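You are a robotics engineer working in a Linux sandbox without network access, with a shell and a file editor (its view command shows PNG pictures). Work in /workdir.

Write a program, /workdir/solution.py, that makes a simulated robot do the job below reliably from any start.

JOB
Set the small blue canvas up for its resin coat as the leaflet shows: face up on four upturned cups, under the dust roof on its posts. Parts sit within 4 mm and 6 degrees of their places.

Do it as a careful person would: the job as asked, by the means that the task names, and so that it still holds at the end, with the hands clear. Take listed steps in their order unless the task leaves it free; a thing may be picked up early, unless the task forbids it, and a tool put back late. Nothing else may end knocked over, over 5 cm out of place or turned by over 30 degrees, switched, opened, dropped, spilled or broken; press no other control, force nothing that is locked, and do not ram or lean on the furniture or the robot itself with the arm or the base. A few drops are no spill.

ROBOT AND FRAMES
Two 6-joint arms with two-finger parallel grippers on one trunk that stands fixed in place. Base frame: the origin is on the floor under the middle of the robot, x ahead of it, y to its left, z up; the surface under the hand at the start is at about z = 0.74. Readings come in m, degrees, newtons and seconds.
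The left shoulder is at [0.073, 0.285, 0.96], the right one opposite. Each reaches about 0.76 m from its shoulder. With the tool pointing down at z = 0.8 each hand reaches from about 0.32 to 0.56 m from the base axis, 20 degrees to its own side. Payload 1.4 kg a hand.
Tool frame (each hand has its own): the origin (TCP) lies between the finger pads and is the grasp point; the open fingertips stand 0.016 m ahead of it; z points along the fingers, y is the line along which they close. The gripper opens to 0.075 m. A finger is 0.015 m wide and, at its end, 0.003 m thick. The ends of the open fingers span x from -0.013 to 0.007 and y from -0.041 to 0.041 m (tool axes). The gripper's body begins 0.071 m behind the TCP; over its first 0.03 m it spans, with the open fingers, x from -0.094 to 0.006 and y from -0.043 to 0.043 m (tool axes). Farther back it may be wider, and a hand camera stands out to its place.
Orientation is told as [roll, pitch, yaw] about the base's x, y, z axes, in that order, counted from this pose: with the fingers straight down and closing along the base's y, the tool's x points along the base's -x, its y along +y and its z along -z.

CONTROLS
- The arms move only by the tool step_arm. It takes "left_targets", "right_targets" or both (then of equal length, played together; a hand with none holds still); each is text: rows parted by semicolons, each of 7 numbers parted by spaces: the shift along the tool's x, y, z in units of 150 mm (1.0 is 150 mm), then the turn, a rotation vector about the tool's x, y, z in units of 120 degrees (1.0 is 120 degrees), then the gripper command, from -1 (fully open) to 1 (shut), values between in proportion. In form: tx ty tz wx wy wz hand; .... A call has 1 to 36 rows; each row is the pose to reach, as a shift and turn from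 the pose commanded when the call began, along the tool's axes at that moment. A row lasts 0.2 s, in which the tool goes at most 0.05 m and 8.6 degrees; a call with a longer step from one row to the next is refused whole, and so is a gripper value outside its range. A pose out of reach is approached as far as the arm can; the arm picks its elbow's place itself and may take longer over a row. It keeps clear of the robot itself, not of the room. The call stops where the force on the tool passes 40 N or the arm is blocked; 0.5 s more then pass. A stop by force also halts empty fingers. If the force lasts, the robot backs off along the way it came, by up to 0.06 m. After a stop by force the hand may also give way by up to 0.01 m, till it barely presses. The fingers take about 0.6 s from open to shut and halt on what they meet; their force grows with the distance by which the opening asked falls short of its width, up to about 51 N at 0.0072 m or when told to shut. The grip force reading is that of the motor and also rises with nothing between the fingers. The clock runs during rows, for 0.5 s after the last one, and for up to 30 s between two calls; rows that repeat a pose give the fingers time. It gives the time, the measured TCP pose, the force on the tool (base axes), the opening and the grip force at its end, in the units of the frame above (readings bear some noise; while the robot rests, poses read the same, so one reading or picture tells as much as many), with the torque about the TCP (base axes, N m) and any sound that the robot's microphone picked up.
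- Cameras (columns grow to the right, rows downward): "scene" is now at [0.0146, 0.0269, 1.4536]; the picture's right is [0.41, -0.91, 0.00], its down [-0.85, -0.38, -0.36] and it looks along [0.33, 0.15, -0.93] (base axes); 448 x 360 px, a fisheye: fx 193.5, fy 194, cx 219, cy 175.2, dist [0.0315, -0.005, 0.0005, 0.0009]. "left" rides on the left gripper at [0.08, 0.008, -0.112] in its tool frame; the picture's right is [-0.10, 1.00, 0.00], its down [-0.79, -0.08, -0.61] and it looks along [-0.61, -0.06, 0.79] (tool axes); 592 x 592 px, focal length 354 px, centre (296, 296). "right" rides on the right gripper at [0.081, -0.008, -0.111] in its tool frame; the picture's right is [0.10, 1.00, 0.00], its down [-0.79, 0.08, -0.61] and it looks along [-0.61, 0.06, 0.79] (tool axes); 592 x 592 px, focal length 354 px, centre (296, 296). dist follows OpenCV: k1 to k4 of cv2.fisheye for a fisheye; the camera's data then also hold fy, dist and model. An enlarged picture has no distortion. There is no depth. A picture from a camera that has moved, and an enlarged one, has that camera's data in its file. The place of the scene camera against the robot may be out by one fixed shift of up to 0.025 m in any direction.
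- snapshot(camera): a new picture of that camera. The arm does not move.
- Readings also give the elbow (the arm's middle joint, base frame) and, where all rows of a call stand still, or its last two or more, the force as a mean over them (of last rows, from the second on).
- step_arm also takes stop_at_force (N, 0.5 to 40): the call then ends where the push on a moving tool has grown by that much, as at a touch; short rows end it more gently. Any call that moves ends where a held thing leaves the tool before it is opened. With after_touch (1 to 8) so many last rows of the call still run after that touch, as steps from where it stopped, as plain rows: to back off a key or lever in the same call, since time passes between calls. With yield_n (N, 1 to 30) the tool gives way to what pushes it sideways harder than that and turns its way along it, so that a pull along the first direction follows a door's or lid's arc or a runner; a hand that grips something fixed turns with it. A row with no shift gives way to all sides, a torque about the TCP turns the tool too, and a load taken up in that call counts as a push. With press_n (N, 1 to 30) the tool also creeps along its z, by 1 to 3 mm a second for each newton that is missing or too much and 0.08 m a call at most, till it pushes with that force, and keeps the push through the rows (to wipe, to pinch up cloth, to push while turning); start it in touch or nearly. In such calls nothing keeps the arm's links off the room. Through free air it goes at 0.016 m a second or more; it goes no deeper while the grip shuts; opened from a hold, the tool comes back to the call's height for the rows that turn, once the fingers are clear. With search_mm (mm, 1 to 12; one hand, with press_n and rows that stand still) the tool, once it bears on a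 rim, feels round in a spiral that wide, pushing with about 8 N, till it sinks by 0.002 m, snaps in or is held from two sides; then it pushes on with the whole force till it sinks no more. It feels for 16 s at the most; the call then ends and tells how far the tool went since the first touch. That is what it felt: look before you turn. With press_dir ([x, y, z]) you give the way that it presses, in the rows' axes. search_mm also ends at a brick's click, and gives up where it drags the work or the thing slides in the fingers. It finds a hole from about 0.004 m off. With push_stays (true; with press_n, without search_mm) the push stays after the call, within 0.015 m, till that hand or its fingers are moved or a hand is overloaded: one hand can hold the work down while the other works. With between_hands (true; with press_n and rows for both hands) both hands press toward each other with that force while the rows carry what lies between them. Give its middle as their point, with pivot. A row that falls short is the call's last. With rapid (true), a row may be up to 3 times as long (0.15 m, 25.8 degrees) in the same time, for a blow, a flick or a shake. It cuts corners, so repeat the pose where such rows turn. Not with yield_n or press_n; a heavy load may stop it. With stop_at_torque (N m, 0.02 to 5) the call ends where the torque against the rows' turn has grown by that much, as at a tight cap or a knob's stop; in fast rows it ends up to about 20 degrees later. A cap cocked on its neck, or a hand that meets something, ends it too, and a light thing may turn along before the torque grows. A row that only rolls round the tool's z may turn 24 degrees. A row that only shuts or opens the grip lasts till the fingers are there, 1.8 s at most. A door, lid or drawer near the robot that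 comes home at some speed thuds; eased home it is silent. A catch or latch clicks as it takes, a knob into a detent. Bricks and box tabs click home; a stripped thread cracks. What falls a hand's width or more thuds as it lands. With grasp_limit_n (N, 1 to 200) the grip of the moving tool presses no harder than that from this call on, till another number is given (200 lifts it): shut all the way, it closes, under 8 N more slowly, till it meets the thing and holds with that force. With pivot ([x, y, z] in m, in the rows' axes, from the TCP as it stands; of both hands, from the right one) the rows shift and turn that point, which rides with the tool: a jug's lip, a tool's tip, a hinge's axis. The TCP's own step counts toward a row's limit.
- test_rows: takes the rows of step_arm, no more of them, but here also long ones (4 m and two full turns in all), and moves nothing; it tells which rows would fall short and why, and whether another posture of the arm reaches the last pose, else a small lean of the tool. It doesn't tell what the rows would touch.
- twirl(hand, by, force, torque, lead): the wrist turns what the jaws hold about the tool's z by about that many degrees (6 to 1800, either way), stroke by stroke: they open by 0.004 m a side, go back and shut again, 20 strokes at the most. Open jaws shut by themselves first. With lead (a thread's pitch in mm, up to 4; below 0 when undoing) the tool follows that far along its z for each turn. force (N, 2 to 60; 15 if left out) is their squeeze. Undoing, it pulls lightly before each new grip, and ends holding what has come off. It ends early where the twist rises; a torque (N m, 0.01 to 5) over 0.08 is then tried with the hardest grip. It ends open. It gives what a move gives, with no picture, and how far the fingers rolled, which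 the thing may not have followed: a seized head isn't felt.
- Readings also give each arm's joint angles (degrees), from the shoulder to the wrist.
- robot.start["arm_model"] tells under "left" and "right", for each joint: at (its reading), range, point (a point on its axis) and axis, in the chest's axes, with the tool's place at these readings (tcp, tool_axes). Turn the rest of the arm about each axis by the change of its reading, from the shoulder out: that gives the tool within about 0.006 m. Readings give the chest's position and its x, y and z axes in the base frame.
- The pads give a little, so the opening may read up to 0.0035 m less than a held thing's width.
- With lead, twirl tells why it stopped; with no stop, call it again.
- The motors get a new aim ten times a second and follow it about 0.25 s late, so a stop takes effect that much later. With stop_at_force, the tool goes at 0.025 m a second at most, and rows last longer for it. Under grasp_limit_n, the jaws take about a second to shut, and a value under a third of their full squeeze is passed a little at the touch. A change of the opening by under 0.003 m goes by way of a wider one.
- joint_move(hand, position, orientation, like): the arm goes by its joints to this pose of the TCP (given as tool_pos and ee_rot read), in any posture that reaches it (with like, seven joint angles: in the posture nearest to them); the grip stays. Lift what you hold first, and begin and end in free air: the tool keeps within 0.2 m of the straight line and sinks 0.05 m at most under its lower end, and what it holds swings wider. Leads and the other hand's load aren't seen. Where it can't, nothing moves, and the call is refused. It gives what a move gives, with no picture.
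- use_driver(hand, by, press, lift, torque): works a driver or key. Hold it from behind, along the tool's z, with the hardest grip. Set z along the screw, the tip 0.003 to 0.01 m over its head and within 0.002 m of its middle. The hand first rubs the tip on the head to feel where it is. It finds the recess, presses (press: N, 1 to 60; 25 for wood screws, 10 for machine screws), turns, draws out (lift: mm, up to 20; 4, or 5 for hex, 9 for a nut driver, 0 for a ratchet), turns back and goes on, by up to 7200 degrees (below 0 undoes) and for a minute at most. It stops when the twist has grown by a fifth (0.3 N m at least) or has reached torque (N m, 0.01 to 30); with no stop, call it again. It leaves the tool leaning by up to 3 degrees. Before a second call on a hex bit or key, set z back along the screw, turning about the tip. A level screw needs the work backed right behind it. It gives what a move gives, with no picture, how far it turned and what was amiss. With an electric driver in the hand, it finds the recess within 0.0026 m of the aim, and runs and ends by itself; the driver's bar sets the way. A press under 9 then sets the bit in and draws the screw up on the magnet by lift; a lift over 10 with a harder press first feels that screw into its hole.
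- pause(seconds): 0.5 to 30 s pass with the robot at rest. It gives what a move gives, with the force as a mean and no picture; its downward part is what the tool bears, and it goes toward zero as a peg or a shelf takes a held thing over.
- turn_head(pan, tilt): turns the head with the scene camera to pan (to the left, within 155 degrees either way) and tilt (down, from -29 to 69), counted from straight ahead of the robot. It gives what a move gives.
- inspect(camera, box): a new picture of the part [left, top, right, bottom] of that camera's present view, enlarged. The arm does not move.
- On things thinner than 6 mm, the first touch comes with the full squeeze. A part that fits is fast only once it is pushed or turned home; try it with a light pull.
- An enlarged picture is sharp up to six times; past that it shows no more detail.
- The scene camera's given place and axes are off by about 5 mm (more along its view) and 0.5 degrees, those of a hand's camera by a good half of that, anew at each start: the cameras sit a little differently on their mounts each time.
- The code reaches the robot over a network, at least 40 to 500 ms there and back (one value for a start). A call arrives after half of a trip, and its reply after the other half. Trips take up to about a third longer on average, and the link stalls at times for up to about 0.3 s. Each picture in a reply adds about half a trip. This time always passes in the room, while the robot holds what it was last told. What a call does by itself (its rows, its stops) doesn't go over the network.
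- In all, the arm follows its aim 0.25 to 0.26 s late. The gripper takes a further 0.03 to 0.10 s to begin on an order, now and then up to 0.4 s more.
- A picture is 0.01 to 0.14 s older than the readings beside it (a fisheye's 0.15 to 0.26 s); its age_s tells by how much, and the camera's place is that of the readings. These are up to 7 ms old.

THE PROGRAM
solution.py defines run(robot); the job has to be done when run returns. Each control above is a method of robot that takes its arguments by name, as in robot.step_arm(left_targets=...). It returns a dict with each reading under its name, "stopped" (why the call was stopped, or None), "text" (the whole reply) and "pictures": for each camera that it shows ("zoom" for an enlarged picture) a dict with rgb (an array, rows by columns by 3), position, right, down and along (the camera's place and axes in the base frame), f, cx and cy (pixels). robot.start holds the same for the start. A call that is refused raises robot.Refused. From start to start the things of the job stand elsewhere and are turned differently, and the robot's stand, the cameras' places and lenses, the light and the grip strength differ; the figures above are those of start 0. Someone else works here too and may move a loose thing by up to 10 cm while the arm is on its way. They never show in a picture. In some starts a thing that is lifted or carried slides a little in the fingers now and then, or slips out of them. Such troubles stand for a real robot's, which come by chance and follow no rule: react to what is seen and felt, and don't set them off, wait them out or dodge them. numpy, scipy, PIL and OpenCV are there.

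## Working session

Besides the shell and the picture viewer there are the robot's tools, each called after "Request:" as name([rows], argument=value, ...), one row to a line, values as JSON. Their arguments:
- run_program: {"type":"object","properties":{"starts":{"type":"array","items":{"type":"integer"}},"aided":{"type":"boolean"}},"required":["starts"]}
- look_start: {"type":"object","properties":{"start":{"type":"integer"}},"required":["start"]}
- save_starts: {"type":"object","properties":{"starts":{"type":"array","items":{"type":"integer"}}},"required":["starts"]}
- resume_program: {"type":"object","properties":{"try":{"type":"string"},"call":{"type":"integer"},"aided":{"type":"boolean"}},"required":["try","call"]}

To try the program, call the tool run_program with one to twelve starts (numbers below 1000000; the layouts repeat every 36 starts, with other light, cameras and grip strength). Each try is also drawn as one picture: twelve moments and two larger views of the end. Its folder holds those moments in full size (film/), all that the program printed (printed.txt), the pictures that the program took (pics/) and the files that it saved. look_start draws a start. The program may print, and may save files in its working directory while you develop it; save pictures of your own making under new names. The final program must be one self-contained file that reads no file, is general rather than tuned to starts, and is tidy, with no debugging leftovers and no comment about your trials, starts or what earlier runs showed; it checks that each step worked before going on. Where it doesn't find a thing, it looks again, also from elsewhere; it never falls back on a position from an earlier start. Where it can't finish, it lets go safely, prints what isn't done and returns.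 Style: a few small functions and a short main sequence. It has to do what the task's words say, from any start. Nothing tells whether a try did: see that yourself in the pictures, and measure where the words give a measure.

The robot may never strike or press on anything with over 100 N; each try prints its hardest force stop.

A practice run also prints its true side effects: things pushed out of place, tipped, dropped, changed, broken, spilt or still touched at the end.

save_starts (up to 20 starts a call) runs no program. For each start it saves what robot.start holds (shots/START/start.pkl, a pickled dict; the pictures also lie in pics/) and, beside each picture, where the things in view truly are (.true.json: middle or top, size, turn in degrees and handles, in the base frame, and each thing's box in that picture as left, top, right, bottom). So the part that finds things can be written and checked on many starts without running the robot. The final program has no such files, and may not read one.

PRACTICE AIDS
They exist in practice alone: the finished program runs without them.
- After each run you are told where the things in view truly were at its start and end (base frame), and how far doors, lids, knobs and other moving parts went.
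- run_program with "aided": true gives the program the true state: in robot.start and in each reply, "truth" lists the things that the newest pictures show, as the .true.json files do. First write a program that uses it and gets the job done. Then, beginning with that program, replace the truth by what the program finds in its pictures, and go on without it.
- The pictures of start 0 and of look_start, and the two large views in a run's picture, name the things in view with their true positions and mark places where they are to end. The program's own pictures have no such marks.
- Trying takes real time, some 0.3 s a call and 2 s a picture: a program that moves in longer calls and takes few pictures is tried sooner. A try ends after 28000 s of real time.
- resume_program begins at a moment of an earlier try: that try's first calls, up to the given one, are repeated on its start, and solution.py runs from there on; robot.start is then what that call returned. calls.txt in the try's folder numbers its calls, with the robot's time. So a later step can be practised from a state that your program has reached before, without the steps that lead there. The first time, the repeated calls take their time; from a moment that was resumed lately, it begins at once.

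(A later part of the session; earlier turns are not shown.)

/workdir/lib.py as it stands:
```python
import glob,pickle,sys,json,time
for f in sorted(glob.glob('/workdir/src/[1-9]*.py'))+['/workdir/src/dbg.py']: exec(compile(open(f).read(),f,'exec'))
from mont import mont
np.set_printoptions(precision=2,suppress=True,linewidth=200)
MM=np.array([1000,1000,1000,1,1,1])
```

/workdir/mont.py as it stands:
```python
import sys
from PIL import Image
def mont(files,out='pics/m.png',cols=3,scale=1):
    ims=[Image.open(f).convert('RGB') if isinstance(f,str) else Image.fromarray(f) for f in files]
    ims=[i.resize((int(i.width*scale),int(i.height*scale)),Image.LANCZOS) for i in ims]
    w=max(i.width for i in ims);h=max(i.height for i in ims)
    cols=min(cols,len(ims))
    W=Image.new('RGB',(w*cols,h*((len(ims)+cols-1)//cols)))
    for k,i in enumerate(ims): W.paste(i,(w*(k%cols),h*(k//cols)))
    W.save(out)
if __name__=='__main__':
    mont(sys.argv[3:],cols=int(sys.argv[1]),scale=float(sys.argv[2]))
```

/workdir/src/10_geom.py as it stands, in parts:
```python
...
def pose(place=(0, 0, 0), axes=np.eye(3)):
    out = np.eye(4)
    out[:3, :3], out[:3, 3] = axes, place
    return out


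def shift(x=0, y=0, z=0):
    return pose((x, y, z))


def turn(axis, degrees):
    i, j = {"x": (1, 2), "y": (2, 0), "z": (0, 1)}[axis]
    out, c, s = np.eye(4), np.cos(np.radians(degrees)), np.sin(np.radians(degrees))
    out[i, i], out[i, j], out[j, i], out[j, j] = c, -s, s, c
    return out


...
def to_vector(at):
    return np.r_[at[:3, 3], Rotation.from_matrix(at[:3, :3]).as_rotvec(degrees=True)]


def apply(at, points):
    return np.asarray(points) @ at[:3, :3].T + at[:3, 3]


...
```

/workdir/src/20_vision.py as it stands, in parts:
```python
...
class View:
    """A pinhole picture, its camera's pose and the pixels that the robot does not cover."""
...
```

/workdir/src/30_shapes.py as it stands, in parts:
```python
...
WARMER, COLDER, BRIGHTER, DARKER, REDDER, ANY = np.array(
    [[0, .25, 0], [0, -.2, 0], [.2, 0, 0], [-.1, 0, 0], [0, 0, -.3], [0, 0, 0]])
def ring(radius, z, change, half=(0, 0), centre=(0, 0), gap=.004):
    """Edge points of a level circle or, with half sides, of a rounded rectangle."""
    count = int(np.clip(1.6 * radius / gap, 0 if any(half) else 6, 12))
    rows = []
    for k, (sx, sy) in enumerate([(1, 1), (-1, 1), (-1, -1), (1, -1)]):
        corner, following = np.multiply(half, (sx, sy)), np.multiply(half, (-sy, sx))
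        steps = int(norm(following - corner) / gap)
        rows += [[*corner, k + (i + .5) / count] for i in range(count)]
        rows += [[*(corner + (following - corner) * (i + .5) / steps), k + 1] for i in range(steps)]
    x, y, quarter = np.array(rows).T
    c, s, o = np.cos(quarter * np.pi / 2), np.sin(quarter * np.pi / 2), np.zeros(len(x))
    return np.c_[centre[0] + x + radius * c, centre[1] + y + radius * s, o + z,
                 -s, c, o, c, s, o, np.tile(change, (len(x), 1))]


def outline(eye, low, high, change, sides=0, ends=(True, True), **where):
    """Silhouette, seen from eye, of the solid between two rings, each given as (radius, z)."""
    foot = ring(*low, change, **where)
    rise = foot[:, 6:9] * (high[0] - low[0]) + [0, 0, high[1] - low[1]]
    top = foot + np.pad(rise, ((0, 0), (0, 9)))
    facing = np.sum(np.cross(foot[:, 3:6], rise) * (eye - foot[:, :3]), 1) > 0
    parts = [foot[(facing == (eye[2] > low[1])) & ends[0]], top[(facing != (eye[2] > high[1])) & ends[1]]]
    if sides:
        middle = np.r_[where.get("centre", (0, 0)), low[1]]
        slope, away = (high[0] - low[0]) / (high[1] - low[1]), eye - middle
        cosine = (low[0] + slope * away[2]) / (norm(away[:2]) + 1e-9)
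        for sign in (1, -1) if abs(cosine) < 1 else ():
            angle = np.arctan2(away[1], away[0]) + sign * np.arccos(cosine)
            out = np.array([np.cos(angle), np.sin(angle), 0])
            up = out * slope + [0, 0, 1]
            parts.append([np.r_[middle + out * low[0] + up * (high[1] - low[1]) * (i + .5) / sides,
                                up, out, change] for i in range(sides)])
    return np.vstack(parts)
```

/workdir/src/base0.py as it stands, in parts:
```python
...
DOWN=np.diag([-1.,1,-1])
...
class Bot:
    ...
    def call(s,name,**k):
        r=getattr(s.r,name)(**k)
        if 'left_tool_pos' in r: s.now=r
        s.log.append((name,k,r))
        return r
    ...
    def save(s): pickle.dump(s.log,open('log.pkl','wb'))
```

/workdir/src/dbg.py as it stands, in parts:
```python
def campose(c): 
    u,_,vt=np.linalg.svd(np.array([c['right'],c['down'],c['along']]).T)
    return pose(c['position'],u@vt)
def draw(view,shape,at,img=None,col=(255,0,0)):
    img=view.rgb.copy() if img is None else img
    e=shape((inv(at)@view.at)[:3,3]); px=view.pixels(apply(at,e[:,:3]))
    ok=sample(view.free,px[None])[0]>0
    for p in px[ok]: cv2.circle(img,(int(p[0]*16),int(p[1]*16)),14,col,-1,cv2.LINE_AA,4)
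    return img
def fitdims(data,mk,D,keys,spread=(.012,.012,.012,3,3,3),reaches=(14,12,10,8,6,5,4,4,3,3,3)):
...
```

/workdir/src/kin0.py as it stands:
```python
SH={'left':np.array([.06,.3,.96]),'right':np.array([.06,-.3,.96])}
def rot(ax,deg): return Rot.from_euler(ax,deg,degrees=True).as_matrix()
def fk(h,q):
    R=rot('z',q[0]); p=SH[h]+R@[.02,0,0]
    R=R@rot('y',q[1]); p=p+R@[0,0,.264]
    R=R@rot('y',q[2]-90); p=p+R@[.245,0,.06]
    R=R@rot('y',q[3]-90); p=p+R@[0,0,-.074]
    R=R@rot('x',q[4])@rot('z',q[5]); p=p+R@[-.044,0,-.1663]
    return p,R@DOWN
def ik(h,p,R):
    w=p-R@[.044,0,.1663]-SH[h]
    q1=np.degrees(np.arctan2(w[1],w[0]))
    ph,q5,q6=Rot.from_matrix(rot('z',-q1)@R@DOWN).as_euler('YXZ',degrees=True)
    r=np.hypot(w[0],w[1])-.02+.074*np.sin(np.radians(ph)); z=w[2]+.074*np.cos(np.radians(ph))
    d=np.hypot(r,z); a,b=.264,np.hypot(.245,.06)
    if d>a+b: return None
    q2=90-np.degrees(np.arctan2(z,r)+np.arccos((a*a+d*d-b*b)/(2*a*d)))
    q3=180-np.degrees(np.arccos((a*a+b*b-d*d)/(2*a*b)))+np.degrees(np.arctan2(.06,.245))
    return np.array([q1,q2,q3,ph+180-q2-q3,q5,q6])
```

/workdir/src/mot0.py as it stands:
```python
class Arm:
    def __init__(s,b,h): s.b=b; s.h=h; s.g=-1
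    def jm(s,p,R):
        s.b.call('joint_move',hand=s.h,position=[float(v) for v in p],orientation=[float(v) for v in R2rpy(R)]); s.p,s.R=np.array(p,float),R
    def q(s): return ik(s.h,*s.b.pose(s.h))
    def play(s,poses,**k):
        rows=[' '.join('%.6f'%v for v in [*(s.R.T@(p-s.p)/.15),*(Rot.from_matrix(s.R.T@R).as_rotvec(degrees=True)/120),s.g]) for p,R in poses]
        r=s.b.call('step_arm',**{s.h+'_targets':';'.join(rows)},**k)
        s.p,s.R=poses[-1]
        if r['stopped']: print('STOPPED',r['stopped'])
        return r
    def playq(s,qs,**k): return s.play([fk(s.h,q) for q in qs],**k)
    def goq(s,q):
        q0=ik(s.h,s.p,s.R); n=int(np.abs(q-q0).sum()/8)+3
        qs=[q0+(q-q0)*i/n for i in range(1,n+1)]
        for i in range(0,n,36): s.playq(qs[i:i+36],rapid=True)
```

```bash
cd /workdir; cat > a6.py <<'E'
from lib import *
def tool(r,h): return pose(r[h+'_tool_pos'],Rotation.from_euler('xyz',r[h+'_ee_rot'],degrees=True).as_matrix())@turn('y',180)
V=np.array([[11.1,1.9,15.9],[11.5,6.6,-13.4],[11,23.4,-48.3],[-1,.3,19],[-11,.3,9.5],[-26,.3,-10]])/1000
D={f'{a}{i}':V[i,j] for i in range(6) for j,a in enumerate('xyz')}
def mkw(d,w):
    V=np.array([[d[f'{a}{i}'] for a in 'xyz'] for i in range(6)])
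    rows=[]
    for s in (1,-1):
        P=(V+[0,w/2,0])*[1,s,1]
        for a,b,o in [(0,1,1),(1,2,1),(3,4,-1),(4,5,-1)]:
            rows+=[np.r_[P[a]+(P[b]-P[a])*t,P[b]-P[a],0,s*o,0,.3,0,0] for t in np.linspace(.08,.92,12)]
        rows+=[np.r_[P[0]-[0,s*.001,0],0,1,0,1,0,1,.3,0,0]]*3
    return np.array(rows)
data=[];Ms=[]
def mk(d): return lambda eye: mkw(d,.075)
for h in ['left','right']:
  for s in range(24):
    d=pickle.load(open(f'shots/{s}/start.pkl','rb')); M=inv(tool(d,h))@campose(d['pictures'][h]); v=View(d['pictures'][h],M)
    f=Fit([v],mk(D),np.eye(4),[.004,.004,.004,.01,.01,.01]); data.append((v,f.at))
print(np.mean([to_vector(a) for v,a in data],0)*MM,np.std([to_vector(a) for v,a in data],0)*MM)
m=np.mean([to_vector(a) for v,a in data],0)
for i in range(6): D[f'x{i}']+=m[0];D[f'z{i}']+=m[2]
data=[(v,a@shift(-m[0],0,-m[2])) for v,a in data]
D,data=fitdims(data,mk,D,[k for k in D if k[1]!='0' and k not in('y1','y3','y4','y5')],spread=(.004,.004,.004,.03,.03,.03))
F=[Fit([v],mk(D),np.eye(4),[.004,.004,.004,.1,.1,.1]) for v,a in data]
X=np.array([to_vector(f.at)*MM for f in F]); print(X[:24].mean(0),X[24:].mean(0),X.std(0),np.array([f.share for f in F]))
log=pickle.load(open('runs/006_start0/log.pkl','rb'));ims=[]
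for n,k,r in log:
    if k.get('camera')=='right':
        v=View(list(r['pictures'].values())[0],data[24][0].at); sh=lambda e:mkw(D,0 if ims else .075); ims.append(draw(v,sh,F[24].at))
mont(ims)
E
python3 a6.py
```

```text
[-3.84  0.12 -2.75  0.    0.   -0.  ] [2.77 1.81 2.91 0.   0.   0.  ]
{'x1': (7.13, 0.13), 'z1': (-12.63, 0.35), 'x2': (6.87, 0.27), 'y2': (23.01, 0.83), 'z2': (-51.23, 1.84), 'x3': (-5.09, 1.34), 'z3': (16.52, 1.49), 'x4': (-18.36, 0.51), 'z4': (1.8, 0.68), 'x5': (-28.24, 1.07), 'z5': (-13.95, 1.7)} 0.9660947712418301
[-0.32  0.29  0.18  0.03 -0.01 -0.01] [-0.16 -0.07  0.62 -0.01  0.   -0.  ] [2.78 1.81 2.9  0.08 0.03 0.04] [0.96 0.99 0.97 0.99 1.   0.95 1.   0.89 0.99 0.99 0.99 0.95 0.97 0.99 1.   0.91 1.   0.93 0.97 1.   0.98 0.98 0.99 0.97 0.96 0.99 0.98 0.94 0.9  0.98 0.94 0.96 0.91 1.   0.96 0.97 0.98 0.99 0.9
 0.95 0.97 0.87 0.94 0.98 0.97 0.96 0.98 0.94]
```

View /workdir/pics/m.png

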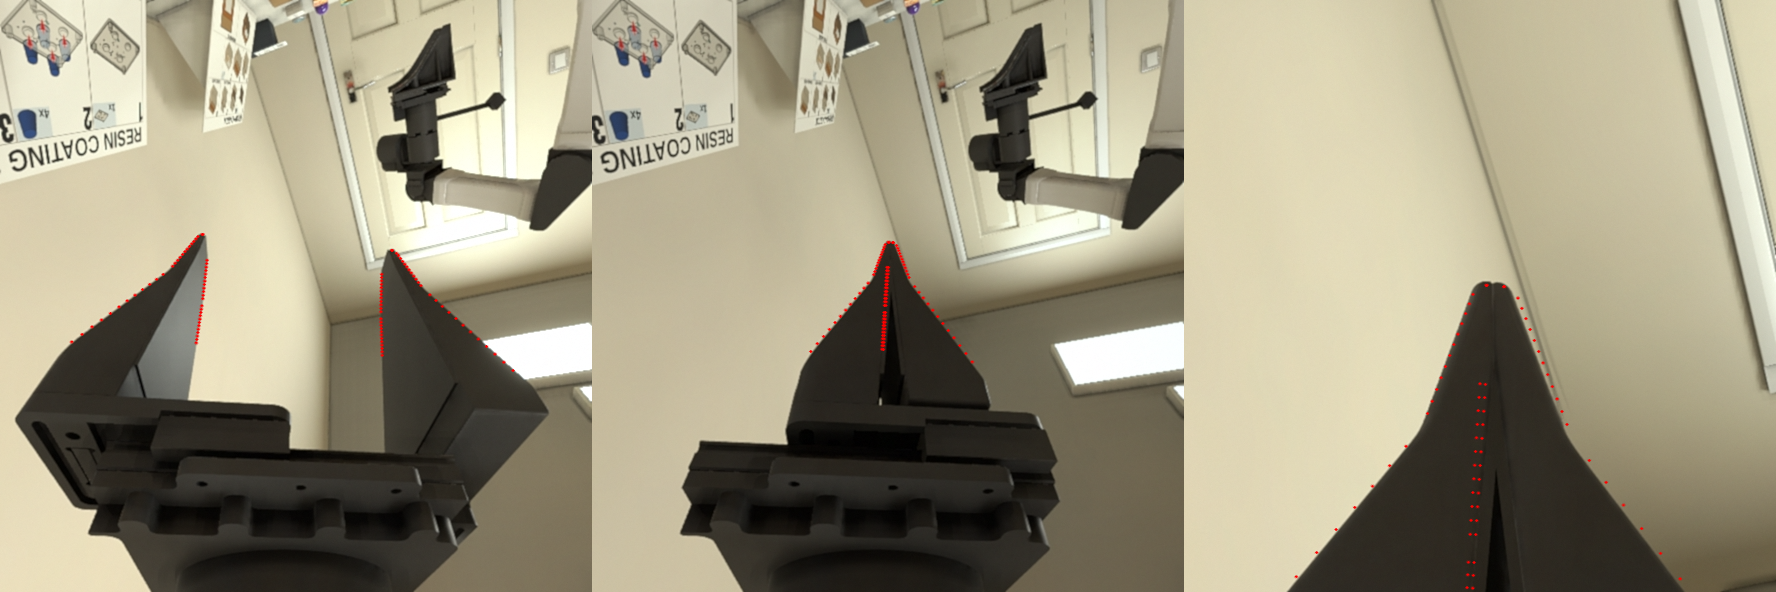

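```bash
cd /workdir
cat src/base0.py src/kin0.py src/mot0.py - > solution.py <<'E'
def run(robot):
    np.set_printoptions(precision=2,suppress=True,linewidth=200)
    b=Bot(robot); L=Arm(b,'left'); A=Arm(b,'right')
    L.jm([.2,.55,1.],DOWN); A.jm([.3,-.3,1.],DOWN)
    tr=np.array([t['centre'] for t in robot.start['truth'] if t['name']=='drip tray'][0])
    rng=np.random.default_rng(1)
    for t in range(30):
        while True:
            R=rot('z',rng.uniform(-20,130))@rot('y',-rng.uniform(-20,25))@rot('x',rng.uniform(-30,30))@DOWN
            p=tr+rng.uniform(-.05,.05,3)*[1,1,0]-R@[-.55,0,.83]*rng.uniform(.15,.35)
            q=ik('right',p,R)
            if q is not None and abs(q[3])<82 and q[2]>40 and abs(q[5])<110 and p[2]>.9 and .2<p[0]<.45 and (p+R@[.08,0,-.11])[0]>.15 and p[1]<.2 and q[0]<65 and (p-R@[.05,0,.17])[0]<.48: break
        A.goq(q)
        if t%3==0: b.call('snapshot',camera='right')
        amp=np.array([.9,3,-3,2.2,1.5,1.5])*[1,.75,.5][t%3];n=24
        A.playq([q+amp*(-1)**i*(1-i/n) for i in range(n+1)],rapid=True)
        b.call('snapshot',camera='right')
        b.log.append(('cmd',{},{'q':q,'p':p}))
    b.save()
E
```

```text
(no output)
```

Request:
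run_program(starts=[0,20,48], aided=true)

```text
start 0: the program ran to its end; ended at 315 s after 103 calls; force stops 0; side effects: none; picture: runs/009_start0/film.png
truly, at the start (base frame, m): drip tray middle [0.41, 0.006, 0.753], turned -89.0 degrees; riser cup middle [0.324, -0.191, 0.762], turned 137.0 degrees; riser cup middle [0.315, -0.303, 0.762], turned -92.0 degrees; riser cup middle [0.263, -0.378, 0.762], turned -162.0 degrees; riser cup middle [0.342, -0.423, 0.762], turned -107.0 degrees; small blue canvas middle [0.471, -0.265, 0.784], turned -90.0 degrees; roof post middle [0.41, -0.383, 0.804], turned -90.0 degrees; roof post middle [0.454, -0.383, 0.804], turned -90.0 degrees; roof post middle [0.498, -0.383, 0.804], turned -90.0 degrees; roof post middle [0.542, -0.383, 0.804], turned -90.0 degrees; dust roof middle [0.394, 0.288, 0.766], turned 80.0 degrees; yellow t-shirt middle [0.443, -0.631, 0.766], its own corners (two of the hem, then the upper outer ends) [[0.461, -0.639, 0.741], [0.427, -0.581, 0.741], [0.405, -0.544, 0.745], [0.509, -0.704, 0.741]], the middle of its top edge [0.442, -0.516, 0.741], 24% lying open; post holder middle [0.476, -0.383, 0.753], turned -90.0 degrees; canvas block middle [0.471, -0.265, 0.757], turned -90.0 degrees; coating leaflet middle [0.657, 0.048, 0.873], turned -85.0 degrees
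truly, at the end (base frame, m): drip tray middle [0.41, 0.006, 0.753], turned -89.0 degrees; riser cup middle [0.324, -0.191, 0.762], turned 137.0 degrees; riser cup middle [0.263, -0.378, 0.762], turned -162.0 degrees; small blue canvas middle [0.471, -0.265, 0.784], turned -90.0 degrees; roof post middle [0.542, -0.383, 0.804], turned -90.0 degrees; dust roof middle [0.394, 0.288, 0.766], turned 80.0 degrees; red tape gun middle [0.445, 0.539, 0.769], turned 10.0 degrees; post holder middle [0.476, -0.383, 0.753], turned -90.0 degrees; brown carton back bottom flap middle [0.322, 0.815, 0.751], turned to 0.0 degrees (shut 90.0, open 0.0); brown carton back wall middle [0.411, 0.815, 0.751], turned to 178.0 degrees (shut 90.0, open 0.0)
truly, parts that move: brown carton back bottom flap turns from 90 (shut) to 0 (open) degrees: 0 at the start, 0 to 0 on the way, 0 at the end; brown carton back wall turns from 90 (shut) to 0 (open) degrees: 178 at the start, 178 to 178 on the way, 178 at the end; brown carton right wall turns from 90 (shut) to 0 (open) degrees: 2 at the start, 2 to 2 on the way, 2 at the end; brown carton right bottom flap turns from 90 (shut) to 0 (open) degrees: -0 at the start, -0 to -0 on the way, -0 at the end

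start 20: the program ran to its end; ended at 320 s after 104 calls; force stops 0; side effects: none; picture: runs/009_start20/film.png
truly, at the start (base frame, m): drip tray middle [0.454, -0.035, 0.753], turned -98.0 degrees; riser cup middle [0.347, -0.239, 0.762], turned -98.0 degrees; riser cup middle [0.322, -0.334, 0.762], turned 171.0 degrees; riser cup middle [0.34, -0.432, 0.762], turned 103.0 degrees; riser cup middle [0.28, -0.141, 0.762], turned 131.0 degrees; small blue canvas middle [0.52, -0.31, 0.784], turned -100.0 degrees; roof post middle [0.41, -0.433, 0.804], turned -90.0 degrees; roof post middle [0.454, -0.433, 0.804], turned -90.0 degrees; roof post middle [0.498, -0.433, 0.804], turned -90.0 degrees; roof post middle [0.542, -0.433, 0.804], turned -90.0 degrees; dust roof middle [0.412, 0.247, 0.766], turned 170.0 degrees; yellow t-shirt middle [0.443, -0.681, 0.766], its own corners (two of the hem, then the upper outer ends) [[0.461, -0.689, 0.741], [0.427, -0.631, 0.741], [0.405, -0.594, 0.745], [0.509, -0.754, 0.741]], the middle of its top edge [0.442, -0.566, 0.741], 24% lying open; post holder middle [0.476, -0.433, 0.753], turned -90.0 degrees; coating leaflet middle [0.69, 0.005, 0.873], turned -90.0 degrees; canvas block middle [0.52, -0.31, 0.757], turned -100.0 degrees
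truly, at the end (base frame, m): drip tray middle [0.454, -0.035, 0.753], turned -98.0 degrees; riser cup middle [0.347, -0.239, 0.762], turned -98.0 degrees; riser cup middle [0.28, -0.141, 0.762], turned 131.0 degrees; small blue canvas middle [0.52, -0.31, 0.784], turned -100.0 degrees; roof post middle [0.498, -0.433, 0.804], turned -90.0 degrees; roof post middle [0.542, -0.433, 0.804], turned -90.0 degrees; dust roof middle [0.412, 0.247, 0.766], turned 170.0 degrees; canvas block middle [0.52, -0.31, 0.757], turned -100.0 degrees; post holder middle [0.476, -0.433, 0.753], turned -90.0 degrees; brown carton back bottom flap middle [0.322, 0.765, 0.751], turned to 0.0 degrees (shut 90.0, open 0.0); red tape gun middle [0.445, 0.489, 0.769], turned 10.0 degrees; brown carton back wall middle [0.411, 0.765, 0.751], turned to 178.0 degrees (shut 90.0, open 0.0); coating leaflet middle [0.69, 0.005, 0.873], turned -90.0 degrees; brown carton back top flap middle [0.5, 0.765, 0.751], turned to 0.0 degrees (shut 90.0, open 0.0)
truly, parts that move: brown carton back bottom flap turns from 90 (shut) to 0 (open) degrees: 0 at the start, 0 to 0 on the way, 0 at the end; brown carton back wall turns from 90 (shut) to 0 (open) degrees: 178 at the start, 178 to 178 on the way, 178 at the end; brown carton back top flap turns from 90 (shut) to 0 (open) degrees: 0 at the start, 0 to 0 on the way, 0 at the end; brown carton right bottom flap turns from 90 (shut) to 0 (open) degrees: -0 at the start, -0 to -0 on the way, -0 at the end; brown carton right wall turns from 90 (shut) to 0 (open) degrees: 2 at the start, 2 to 2 on the way, 2 at the end

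start 48: the program ran to its end; ended at 310 s after 102 calls; force stops 0; side effects: none; picture: runs/009_start48/film.png
truly, at the start (base frame, m): drip tray middle [0.409, -0.043, 0.753], turned -93.0 degrees; riser cup middle [0.241, -0.126, 0.762], turned 69.0 degrees; riser cup middle [0.238, -0.265, 0.762], turned 51.0 degrees; riser cup middle [0.262, -0.425, 0.762], turned -40.0 degrees; riser cup middle [0.33, -0.287, 0.762], turned -25.0 degrees; small blue canvas middle [0.459, -0.3, 0.784], turned -90.0 degrees; roof post middle [0.366, -0.443, 0.804], turned -86.0 degrees; roof post middle [0.41, -0.44, 0.804], turned -86.0 degrees; roof post middle [0.454, -0.437, 0.804], turned -86.0 degrees; roof post middle [0.497, -0.434, 0.804], turned -86.0 degrees; dust roof middle [0.394, 0.233, 0.766], turned 6.0 degrees; yellow t-shirt middle [0.393, -0.681, 0.766], its own corners (two of the hem, then the upper outer ends) [[0.411, -0.689, 0.741], [0.377, -0.631, 0.741], [0.355, -0.594, 0.745], [0.459, -0.754, 0.741]], the middle of its top edge [0.392, -0.566, 0.741], 24% lying open; post holder middle [0.432, -0.439, 0.753], turned -86.0 degrees; canvas block middle [0.459, -0.3, 0.757], turned -90.0 degrees; coating leaflet middle [0.644, 0.004, 0.873], turned -89.0 degrees
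truly, at the end (base frame, m): drip tray middle [0.409, -0.043, 0.753], turned -93.0 degrees; riser cup middle [0.241, -0.126, 0.762], turned 69.0 degrees; riser cup middle [0.238, -0.265, 0.762], turned 51.0 degrees; riser cup middle [0.33, -0.287, 0.762], turned -25.0 degrees; small blue canvas middle [0.459, -0.3, 0.784], turned -90.0 degrees; roof post middle [0.454, -0.437, 0.804], turned -86.0 degrees; roof post middle [0.497, -0.434, 0.804], turned -86.0 degrees; dust roof middle [0.394, 0.233, 0.766], turned 6.0 degrees; canvas block middle [0.459, -0.3, 0.757], turned -90.0 degrees; red tape gun middle [0.395, 0.489, 0.769], turned 10.0 degrees; brown carton back bottom flap middle [0.272, 0.765, 0.751], turned to 0.0 degrees (shut 90.0, open 0.0); post holder middle [0.432, -0.439, 0.753], turned -86.0 degrees; brown carton back wall middle [0.361, 0.765, 0.751], turned to 178.0 degrees (shut 90.0, open 0.0); brown carton back top flap middle [0.45, 0.765, 0.751], turned to 0.0 degrees (shut 90.0, open 0.0)
truly, parts that move: brown carton back bottom flap turns from 90 (shut) to 0 (open) degrees: 0 at the start, 0 to 0 on the way, 0 at the end; brown carton back wall turns from 90 (shut) to 0 (open) degrees: 178 at the start, 178 to 178 on the way, 178 at the end; brown carton back top flap turns from 90 (shut) to 0 (open) degrees: 0 at the start, 0 to 0 on the way, 0 at the end; brown carton right bottom flap turns from 90 (shut) to 0 (open) degrees: -0 at the start, -0 to -0 on the way, -0 at the end; brown carton right wall turns from 90 (shut) to 0 (open) degrees: 2 at the start, 2 to 2 on the way, 2 at the end; brown carton front bottom flap turns from 90 (shut) to 0 (open) degrees: 0 at the start, 0 to 0 on the way, 0 at the end
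```

```bash
cd /workdir; cat >> src/30_shapes.py <<'E'

CORNERS = np.array([(1, 1), (-1, 1), (-1, -1), (1, -1)])
PADS, SOCKETS = CORNERS * .05, CORNERS * (.105, .085)
TABLE, TRAY_FLOOR, SOCKET_TOP = .74, .004, .026
FINGER = np.array([[7.3, 1.9, 13.2], [7.1, 6.6, -12.6], [6.9, 23, -51.2],
                   [-5.1, .3, 16.5], [-18.4, .3, 1.8], [-28.2, .3, -14]]) / 1000


def tray_edges(eye):
    return np.vstack([outline(eye, (.012, 0), (.012, .014), WARMER, half=(.113, .093))]
                     + [ring(.0061, SOCKET_TOP, BRIGHTER, centre=c) for c in SOCKETS]
                     + [ring(.0116, SOCKET_TOP, DARKER, centre=c) for c in SOCKETS]
                     + [ring(.0202, .0076, DARKER, centre=c) for c in PADS])


def finger_edges(width):
    rows = []
    for side in (1, -1):
        p = (FINGER + [0, width / 2, 0]) * [1, side, 1]
        rows += [np.r_[p[0] - [0, side * .001, 0], 0, 1, 0, 1, 0, 1, .3, 0, 0]] * 3
        rows += [np.r_[p[i] + (p[i + 1] - p[i]) * t, p[i + 1] - p[i], 0, side * out, 0, .3, 0, 0]
                 for i, out in [(0, 1), (1, 1), (3, -1), (4, -1)] for t in np.linspace(.08, .92, 12)]
    return np.array(rows)

E
cat > a7.py <<'E'
from lib import *
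exec(open('src/base0.py').read());exec(open('src/kin0.py').read())
def tool(r,h): return pose(r[h+'_tool_pos'],Rotation.from_euler('xyz',r[h+'_ee_rot'],degrees=True).as_matrix())@turn('y',180)
out={}
for run in ['009_start0','009_start20','009_start48']:
    log=pickle.load(open(f'runs/{run}/log.pkl','rb')); M=None; rows=[];E=np.eye(4);dd=[]
    for i,(n,k,r) in enumerate(log):
        if 'right_tool_pos' in r: now=r
        if n=='cmd': dd.append((np.array(now['right_tool_pos'])-r['p'])*1000)
        if n=='snapshot':
            c=r['pictures']['right']; H=tool(now,'right')
            if M is None:
                t=[t for t in r['truth'] if t['name']=='drip tray'][0]; T=shift(*t['centre'][:2],.74)@turn('z',t['yaw'])
                M=inv(H)@campose(c); f=Fit([View(c,M)],lambda e:finger_edges(.075),np.eye(4),[.004]*3+[.05]*3); dM=inv(M)@inv(f.at)@M; M=inv(f.at)@M
            v=View(c,H@M)
            m=cv2.morphologyEx((v.rgb.max(2)<np.median(v.rgb[500:,200:400])*1.5).astype(np.uint8),cv2.MORPH_OPEN,np.ones((15,15))); v.free[cv2.dilate(m,np.ones((9,9)))>0]=0
            f=Fit([v],tray_edges,T,[.015,.015,.012,3,3,3])
            true=T@inv(f.at)@H
            if f.share>.65 and f.count>120: rows.append((ik('right',H[:3,3],H[:3,:3]),H,true,log[i+1][0]=='cmd',campose(c)@dM@inv(M),now['right_joint angles']))
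            else: print('bad',f.share,f.count)
    out[run]=rows
    dd=np.array(dd);print([(dd[i::3].mean(0),dd[i::3].std(0)) for i in range(3)])
pickle.dump(out,open('cal.pkl','wb'))
for run,rows in out.items():
  for q,H,true,d,H2,qq in rows[:12]:
    print(int(d),q.round(0),ik('right',true[:3,3],true[:3,:3])-q,to_vector(inv(H)@true)*MM)
E
python3 a7.py
```

```text
bad 0.6310679611650486 325
[(array([-0.25, -0.24, -1.16]), array([0.43, 0.67, 1.15])), (array([-0.36, -0.17, -0.97]), array([0.22, 0.33, 0.4 ])), (array([-0.2 , -0.14, -0.75]), array([0.47, 0.39, 0.59]))]
[(array([-0.33, -0.23, -0.78]), array([0.33, 0.44, 0.38])), (array([-0.21, -0.22, -0.87]), array([0.31, 0.28, 0.45])), (array([-0.35,  0.11, -1.13]), array([0.32, 0.34, 0.35]))]
[(array([-0.24, -0.51, -0.83]), array([0.57, 0.62, 0.64])), (array([-0.33, -0.36, -0.62]), array([0.67, 0.4 , 0.3 ])), (array([-0.23,  0.06, -0.84]), array([0.52, 0.21, 0.67]))]
0 [ 14. -17. 124.  56.  12.  69.] [-0.54  4.49 -2.3   2.34  0.17  6.21] [ 3.91 -3.88  7.71 -4.12  1.3  -4.76]
1 [ 14. -17. 124.  55.  13.  70.] [-0.39  4.63 -2.55  2.49  0.15  6.14] [ 3.21 -4.14  7.53 -4.19  1.25 -4.76]
1 [ 33.  -4. 116.  54.  19. -33.] [-0.62  4.01 -3.53  4.38 -0.43  6.4 ] [-2.   -9.25  0.93  2.64  3.55 -4.22]
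1 [ 37.  -5. 113.  60.   9.   0.] [-1.2   4.1  -3.53  4.52 -0.16  7.15] [  2.45 -11.33  -0.09   0.04   4.85  -5.16]
0 [18. 32. 79. 73. 20. 32.] [-0.57  4.83 -6.54  6.04  0.26  6.7 ] [-0.43 -8.43 -0.78 -2.53  2.95 -4.67]
1 [18. 33. 79. 74. 21. 33.] [-0.76  5.04 -6.74  6.16  0.32  6.86] [-0.09 -9.65 -0.8  -2.65  2.9  -4.55]
1 [ 26.  -3. 108.  53.  -4.  69.] [-0.84  3.52 -2.14  2.93  0.37  6.7 ] [ 4.63 -0.88  9.91 -4.19  1.19 -6.2 ]
1 [ 24.  18. 100.  56.  17.  48.] [-0.54  4.1  -4.66  5.03 -0.14  6.47] [ 3.53 -7.24  1.83 -3.09  2.73 -4.64]
0 [ 48.   7. 117.  39. -23.  80.] [-1.84  3.76 -2.68  3.1   0.18  7.74] [ 6.63 -0.95 13.34 -4.49  0.79 -7.71]
1 [ 48.   6. 118.  38. -24.  80.] [-1.62  3.64 -2.55  2.96  0.2   7.83] [ 5.05 -1.2  12.79 -4.29  0.69 -8.03]
1 [36. 17. 94. 65.  2. 27.] [-1.38  4.47 -4.95  5.12  0.18  7.33] [  3.61 -12.02   2.14  -2.44   3.88  -5.75]
1 [ 55.  34.  83.  62. -21.  74.] [-1.74  3.84 -4.4   4.87 -0.17  7.62] [10.04 -4.05 11.1  -4.51  1.15 -7.55]
0 [ 33. -25. 143.  33. -10.  22.] [-2.48  1.97 -2.21  3.5  -0.91  2.82] [  9.88 -12.12  -2.29   0.45   4.12  -1.26]
1 [ 33. -25. 143.  33. -11.  22.] [-2.16  1.92 -2.22  3.58 -1.18  2.75] [  9.71 -11.58  -2.65   0.54   4.16  -1.52]
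1 [ 62.  21.  87.  78. -28. -23.] [ 0.03  1.13 -0.29  1.48 -3.68  0.55] [  0.09 -10.27   3.52   4.17   0.42  -1.74]
1 [  3.  -8. 117.  56.  16.  81.] [ 0.33  3.27 -2.12  2.18 -2.6   0.41] [ 7.69 -0.35  4.3  -2.88  2.99  0.13]
0 [ 21.   1. 110.  59.  21. -20.] [ 0.19  2.57 -3.08  4.3  -3.15  0.64] [ 0.23 -8.35 -1.72  4.17  2.36  0.46]
1 [ 22.   2. 110.  59.  22. -21.] [ 0.4   2.58 -3.06  4.23 -3.19  0.47] [ 0.51 -7.5  -1.22  4.21  2.33  0.45]
1 [ 24.  -1. 108.  62.  12.  13.] [-0.2   2.74 -3.29  4.39 -2.95  1.14] [ 4.79 -8.75 -4.28  2.04  4.32 -0.25]
1 [ 16.   3. 103.  53.  -0.  79.] [-0.06  2.42 -1.58  2.01 -2.06  0.89] [ 6.82  1.37  5.76 -2.43  2.57 -0.9 ]
0 [15. 23. 92. 61. 17. 57.] [ 0.79  2.92 -3.91  4.   -3.27  0.3 ] [ 4.   -2.9  -0.38 -0.84  4.41 -0.26]
1 [15. 25. 91. 62. 18. 56.] [ 0.7   2.91 -3.83  4.01 -3.24  0.2 ] [ 4.73 -2.71 -0.25 -0.85  4.44 -0.01]
1 [ 52.  11. 103.  56.  -4. -43.] [-0.01  1.57 -1.17  2.75 -3.19  0.97] [ -1.05 -12.33   3.56   4.46   0.15  -1.26]
1 [ 37.   6. 118.  34. -20.  92.] [-0.21  1.81 -1.2   1.57 -2.47  1.32] [ 6.32  2.12  3.89 -2.21  2.46 -1.93]
0 [  1. -18. 124.  60.  16.  82.] [-2.99  2.45 -1.48  1.43  2.48 -2.94] [ 5.8   1.47  1.22 -1.7  -1.56  6.43]
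1 [  1. -18. 124.  59.  17.  83.] [-2.79  2.52 -1.67  1.58  2.48 -3.01] [ 4.8   1.25  0.87 -1.74 -1.61  6.34]
1 [ 24.  -8. 119.  59.  21. -23.] [-1.54  0.47 -0.59  2.03  1.23 -4.34] [ 1.94  0.66 -4.04 -0.37  1.52  6.45]
1 [ 28. -10. 117.  63.  11.  10.] [-2.11  0.95 -1.55  2.91  1.37 -3.77] [ 3.94  0.39 -5.75 -1.26  1.68  6.28]
0 [11. 30. 84. 74. 19. 40.] [-1.59  2.04 -2.87  2.62  1.52 -4.23] [ 0.78 -1.22 -3.65 -2.07 -0.15  6.33]
1 [11. 31. 82. 75. 20. 40.] [-1.87  2.2  -2.99  2.7   1.61 -4.14] [ 1.47 -2.52 -3.82 -2.21 -0.27  6.54]
1 [ 17.  -7. 112.  53.  -1.  78.] [-2.38  1.38 -1.03  1.33  2.56 -3.46] [ 6.04  4.62  3.81 -2.01 -1.29  5.7 ]
1 [ 16.  15. 104.  58.  18.  56.] [-1.63  1.26 -1.47  2.    1.39 -4.18] [ 4.28  1.67 -1.97 -1.74 -0.37  6.29]
0 [ 41.  -1. 125.  37. -21.  86.] [-2.75  0.55  0.    0.55  2.4  -3.13] [ 7.15  9.93  7.93 -2.06 -1.33  5.2 ]
1 [ 41.  -2. 127.  35. -22.  87.] [-2.63  0.43  0.16  0.38  2.43 -3.08] [ 6.35  9.99  7.73 -1.88 -1.39  5.07]
1 [ 29.  11. 101.  64.   3.  34.] [-1.87  0.95 -0.8   1.59  1.56 -3.78] [ 5.83  0.64  0.56 -2.09  0.61  5.75]
1 [ 43.  34.  67.  81. -19.  63.] [-1.42  0.66 -0.04  0.8   1.35 -4.54] [ 5.6   6.14  7.48 -2.24 -0.38  5.45]
```

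```bash
cd /workdir; cat > a8.py <<'E'
from lib import *
out=pickle.load(open('cal.pkl','rb'))
def frames(q):
    F=[shift(.06,-.3,.96)@turn('z',q[0])]
    F.append(F[-1]@shift(.02)@turn('y',q[1])); F.append(F[-1]@shift(z=.264)@turn('y',q[2]-90)); F.append(F[-1]@shift(.245,0,.06)@turn('y',q[3]-90))
    F.append(F[-1]@shift(z=-.074)@turn('x',q[4])); F.append(F[-1]@turn('z',q[5])); F.append(F[-1]@shift(-.044,0,-.1663)@turn('y',180)); return F
def feats(q):
    F=frames(q); p=F[-1][:3,3]; R=F[-1][:3,:3]
    tw=lambda o,a: np.r_[np.radians(np.cross(a,p-o)),a]
    J=[tw(f[:3,3],f[:3,a]) for f,a in zip(F,[2,1,1,1,0,2])]
    ms=[(2,1.5,(F[1][:3,3]+F[2][:3,3])/2),(3,1.,(F[2][:3,3]+F[3][:3,3])/2),(4,.5,F[3][:3,3]*.3+.7*F[4][:3,3]),(5,.4,F[4][:3,3]),(6,.6,apply(F[5],[0,0,-.08]))]
    tau=[sum(np.cross(c-F[j][:3,3],[0,0,-9.8*m])@J[j][3:] for l,m,c in ms if l>j) for j in range(6)]
    return dict(off=J,grav=[J[j]*tau[j] for j in (1,2,3,4)],trot=[tw(p,R[:,i]) for i in range(3)],tpos=[np.r_[R[:,i]*.001,0,0,0] for i in range(3)],base=[np.eye(6)[i]*.001 for i in range(3)],brot=[tw(F[0][:3,3],np.eye(3)[i]) for i in range(2)],
      gain=[J[j]*(q[j]-[30,10,100,55,0,30][j])/57 for j in range(6)],
      link=[np.r_[f[:3,i]*.001,0,0,0] for f in F[:4] for i in range(3)],
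      skew=[tw(f[:3,3],f[:3,i]) for f in F[:5] for i in range(3)],
      sin=[J[j]*np.cos(np.radians(q[j]-[30,10,100,55,0,30][j])) for j in range(6)])
W=np.array([1000,1000,1000,4,4,4])
for keys in [['off','base'],['off','base','trot'],['off','base','trot','grav'],['off','base','trot','grav','tpos'],['off','base','trot','grav','tpos','gain'],['off','base','trot','grav','tpos','link'],['off','base','trot','grav','tpos','skew','brot']]:
  print(keys)
  for run,rows in out.items():
    A=[];b=[]
    for q,H,true,d,H2,qq in rows:
        if not d: continue
        f=feats(q); A.append(np.array(sum([f[k] for k in keys],[])).T*W[:,None]); b.append(np.r_[true[:3,3]-H[:3,3],to_vector(true@inv(H))[3:]]*W)
    A=np.vstack(A);b=np.concatenate(b); x=np.linalg.solve(A.T@A+.05*np.eye(A.shape[1]),A.T@b)
    print('  ',((b-A@x).reshape(-1,6)/W*MM).std(0),x if len(keys) in (4,5) else '')
print(np.std([to_vector(inv(r[1])@r[4])*MM for r in rows],0))
E
python3 a8.py
```

```text
['off', 'base']
   [1.58 1.02 1.8  0.29 0.3  0.11] 
   [1.66 1.47 1.89 0.24 0.31 0.13] 
   [1.7  1.37 1.91 0.26 0.27 0.16] 
['off', 'base', 'trot']
   [1.61 0.99 1.72 0.25 0.32 0.12] 
   [1.69 1.44 1.79 0.19 0.33 0.13] 
   [1.77 1.33 1.83 0.21 0.27 0.15] 
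['off', 'base', 'trot', 'grav']
   [1.31 0.84 1.62 0.26 0.32 0.12] [-0.59  1.88 -4.44  4.13  0.37  6.02 11.54  2.91 -0.06  0.18 -0.05 -0.48 -0.01  0.63  0.3   0.1 ]
   [1.16 1.08 1.7  0.2  0.34 0.13] [ 1.58  1.38 -4.39  2.57 -2.86 -0.79 10.25 -5.81  3.3   0.29 -0.01 -0.16  0.    0.72  0.39 -0.37]
   [1.44 1.27 1.73 0.21 0.3  0.15] [-0.21  1.37 -5.4   1.42  1.39 -5.74  2.95 -8.59  2.27  0.17 -0.19 -0.1   0.02  0.87 -0.09 -0.57]
['off', 'base', 'trot', 'grav', 'tpos']
   [1.32 0.86 1.6  0.26 0.32 0.12] [-0.62  1.93 -4.5   4.17  0.37  3.91 11.22  2.75 -0.21  0.18 -0.06 -2.61 -0.01  0.63  0.22 -0.01 -0.41 -1.69 -0.01]
   [0.96 0.94 1.72 0.2  0.34 0.13] [ 1.58  1.01 -3.22  2.36 -2.85 -0.4  12.32 -3.91  2.35  0.3  -0.01  0.23  0.02  0.57  0.58 -0.25  1.71  0.23 -1.9 ]
   [1.33 1.21 1.78 0.21 0.3  0.16] [-0.14  1.26 -5.12  1.28  1.4  -3.55  3.72 -8.19  2.35  0.19 -0.18  2.15  0.03  0.84  0.04 -0.45  0.79  1.83 -0.49]
['off', 'base', 'trot', 'grav', 'tpos', 'gain']
   [1.34 0.86 1.59 0.24 0.31 0.11] 
   [0.96 0.93 1.73 0.18 0.32 0.11] 
   [1.36 1.18 1.76 0.21 0.3  0.13] 
['off', 'base', 'trot', 'grav', 'tpos', 'link']
   [1.22 0.89 1.46 0.24 0.28 0.12] 
   [0.87 0.86 1.74 0.18 0.3  0.14] 
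   [1.06 1.14 1.72 0.19 0.23 0.15] 
['off', 'base', 'trot', 'grav', 'tpos', 'skew', 'brot']
   [1.15 0.85 1.45 0.18 0.29 0.1 ] 
   [0.95 0.9  1.58 0.16 0.32 0.1 ] 
   [0.86 0.98 1.34 0.16 0.24 0.13] 
[0.16 0.22 0.15 0.03 0.04 0.03]
```

```bash
cd /workdir
cat > a9.py <<'E'
from lib import *
log=pickle.load(open('runs/008_start0/log.pkl','rb'))
P=[(i,k,list(r['pictures'].values())[0]) for i,(n,k,r) in enumerate(log) if r['pictures']]
def V(j,mask=False):
    c=P[j][2]; v=View(c,campose(c))
    if mask:
        m=cv2.morphologyEx((v.rgb.max(2)<85).astype(np.uint8),cv2.MORPH_OPEN,np.ones((15,15))); v.free[cv2.dilate(m,np.ones((9,9)))>0]=0
    else: v.at=shift(.011,-.0035,-.0026)@v.at
    return v
def cup(d): return lambda eye: outline(eye,(d['r0'],0),(d['r1'],d['h']),WARMER*2,sides=6)
def roof(d): return lambda eye: np.vstack([outline(eye,(d['rc'],0),(d['rc'],d['h']),WARMER,half=(d['hx']-d['rc'],d['hy']-d['rc'])),outline(eye,(d['kr'],d['k0']),(d['kr'],d['k1']),REDDER,sides=3,ends=(0,1),gap=.002),outline(eye,(d['br'],d['h']),(d['br'],.03),REDDER,ends=(1,0),gap=.002)])
def canvas(d): return lambda eye: outline(eye,(d['rc'],0),(d['rc'],d['h']),WARMER,half=(d['hx']-d['rc'],)*2)
def holder(d): return lambda eye: np.vstack([outline(eye,(.001,0),(.001,d['h']),ANY,half=(d['hx']-.001,d['hy']-.001))]+[outline(eye,(d['r'],.026),(d['r'],d['top']),ANY,sides=14,ends=(0,1),centre=(0,y)) for y in (-.066,-.022,.022,.066)])
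ims=[]
for mk,D,T,vs,keys in [(cup,dict(r0=.0255,r1=.019,h=.045),shift(.342,-.423,.74),[V(4),V(-4,1)],['r1']),
  (roof,dict(rc=.005,h=.014,hx=.119,hy=.099,kr=.0135,k0=.04,k1=.051,br=.015),shift(.394,.288,.74)@turn('z',80),[V(2),V(-2,1)],['rc','h','hy','kr','br','k1']),
  (canvas,dict(rc=.002,h=.018,hx=.075),shift(.471,-.265,.775),[V(3),V(-3)],['h']),
  (holder,dict(h=.026,hx=.022,hy=.086,r=.006,top=.122),shift(.476,-.383,.74)@turn('z',90),[V(3),V(-3)],['r','top'])]:
    data=[]
    for j,v in enumerate(vs):
        f=Fit([v],mk(D),T,[.012,.012,.01,3,3,3] if j else [.006,.006,.003,.5,.5,1]); data.append((v,f.at)); print(mk.__name__,f.share,to_vector(inv(T)@f.at)*MM)
    D,data=fitdims(data,mk,D,keys,spread=(.005,.005,.005,1,1,1)); ims+=[draw(v,mk(D),a) for v,a in data]
mont([cv2.resize(i,(592,592)) for i in [ims[1],ims[2],ims[3],ims[4],ims[6],ims[7]]],cols=3)
E
sed -i 's/& ends\[0\]\]/\& bool(ends[0])]/; s/& ends\[1\]\]/\& bool(ends[1])]/' src/30_shapes.py; python3 a9.py
```

```text
cup 0.9230769230769231 [-4.23 -1.51 -4.57 -0.36  0.02 -0.  ]
cup 0.2692307692307692 [  2.38 -13.16  -5.58  -1.16   0.44   0.  ]
{'r1': (18.91, 0.1)} 0.9326923076923077
roof 0.8181818181818182 [-3.73  5.61  8.6   0.11 -0.24 -0.3 ]
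roof 0.8130434782608695 [  1.26 -11.84   3.25  -3.55  -1.32  -4.67]Traceback (most recent call last):
  File "/workdir/a9.py", line 22, in <module>
    D,data=fitdims(data,mk,D,keys,spread=(.005,.005,.005,1,1,1)); ims+=[draw(v,mk(D),a) for v,a in data]
           ~~~~~~~^^^^^^^^^^^^^^^^^^^^^^^^^^^^^^^^^^^^^^^^^^^^^^
  File "/workdir/src/dbg.py", line 23, in fitdims
    J[:,i]=np.sum((e2-e)[seen,:3]/eps*rates[:,:3],1)*.002
                   ~~^~
ValueError: operands could not be broadcast together with shapes (262,12) (264,12) 
```

View /workdir/pics/m.png

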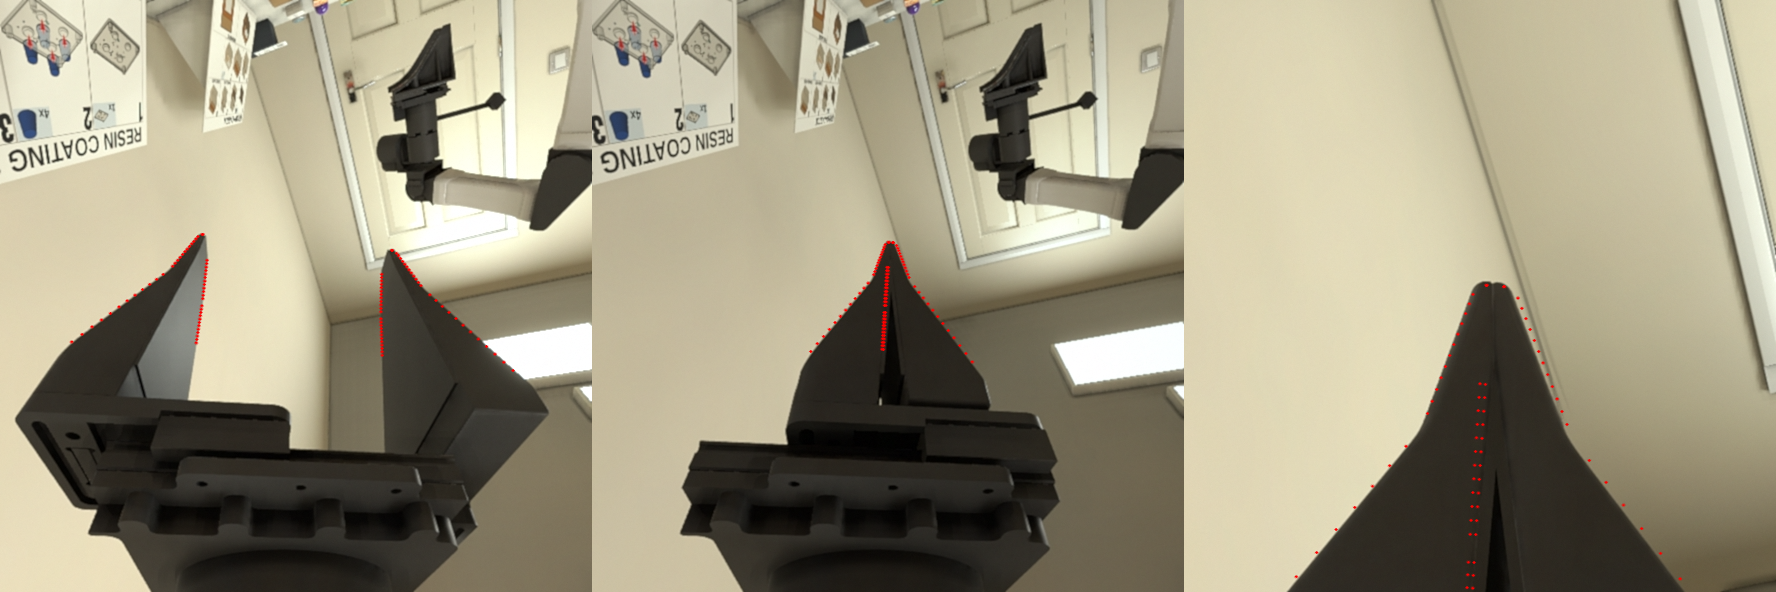

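```bash
cd /workdir; rm pics/m.png; sed -i 's/steps = int(norm(following - corner) \/ gap)/steps = int(norm(following - corner) \/ gap + .1)/' src/30_shapes.py; sed -i "s/else: v.at=shift(.011,-.0035,-.0026)@v.at/else: v.at=shift(*v.at[:3,3])@from_vector([.0103,-.0035,-.0032,.05,-.47,-.09])@shift(*-v.at[:3,3])@v.at/" a9.py; python3 a9.py
```

```text
cup 0.9230769230769231 [ 0.55 -1.71 -3.82 -0.28 -0.06 -0.  ]
cup 0.2692307692307692 [  2.38 -13.16  -5.58  -1.16   0.44   0.  ]
{'r1': (18.91, 0.1)} 0.9326923076923077
roof 0.8195488721804511 [-2.75  0.14 11.25 -0.27 -0.35 -0.38]
roof 0.8146551724137931 [  1.25 -11.84   3.24  -3.55  -1.33  -4.67]
{'rc': (6.19, 0.82), 'h': (22.56, 1.07), 'hy': (99.02, 0.13), 'kr': (14.2, 0.17), 'br': (13.7, 0.2), 'k1': (51.55, 0.97)} 0.9713701431492843
canvas 0.9166666666666666 [-0.02 -0.29 -1.05 -0.23  0.51 -0.43]
canvas 0.4626865671641791 [21.43 -7.14 13.19  3.68 -1.46 -2.48]
{'h': (20.41, 1.32)} 0.7535545023696683
holder 0.7992424242424242 [-1.84 -0.81 -2.58 -0.38  0.1  -0.12]
holder 0.8057851239669421 [ -8.28 -20.46  -0.41  -3.64  -0.2   -6.06]
{'r': (5.8, 0.03), 'top': (122.23, 0.4)} 0.8438735177865613
```

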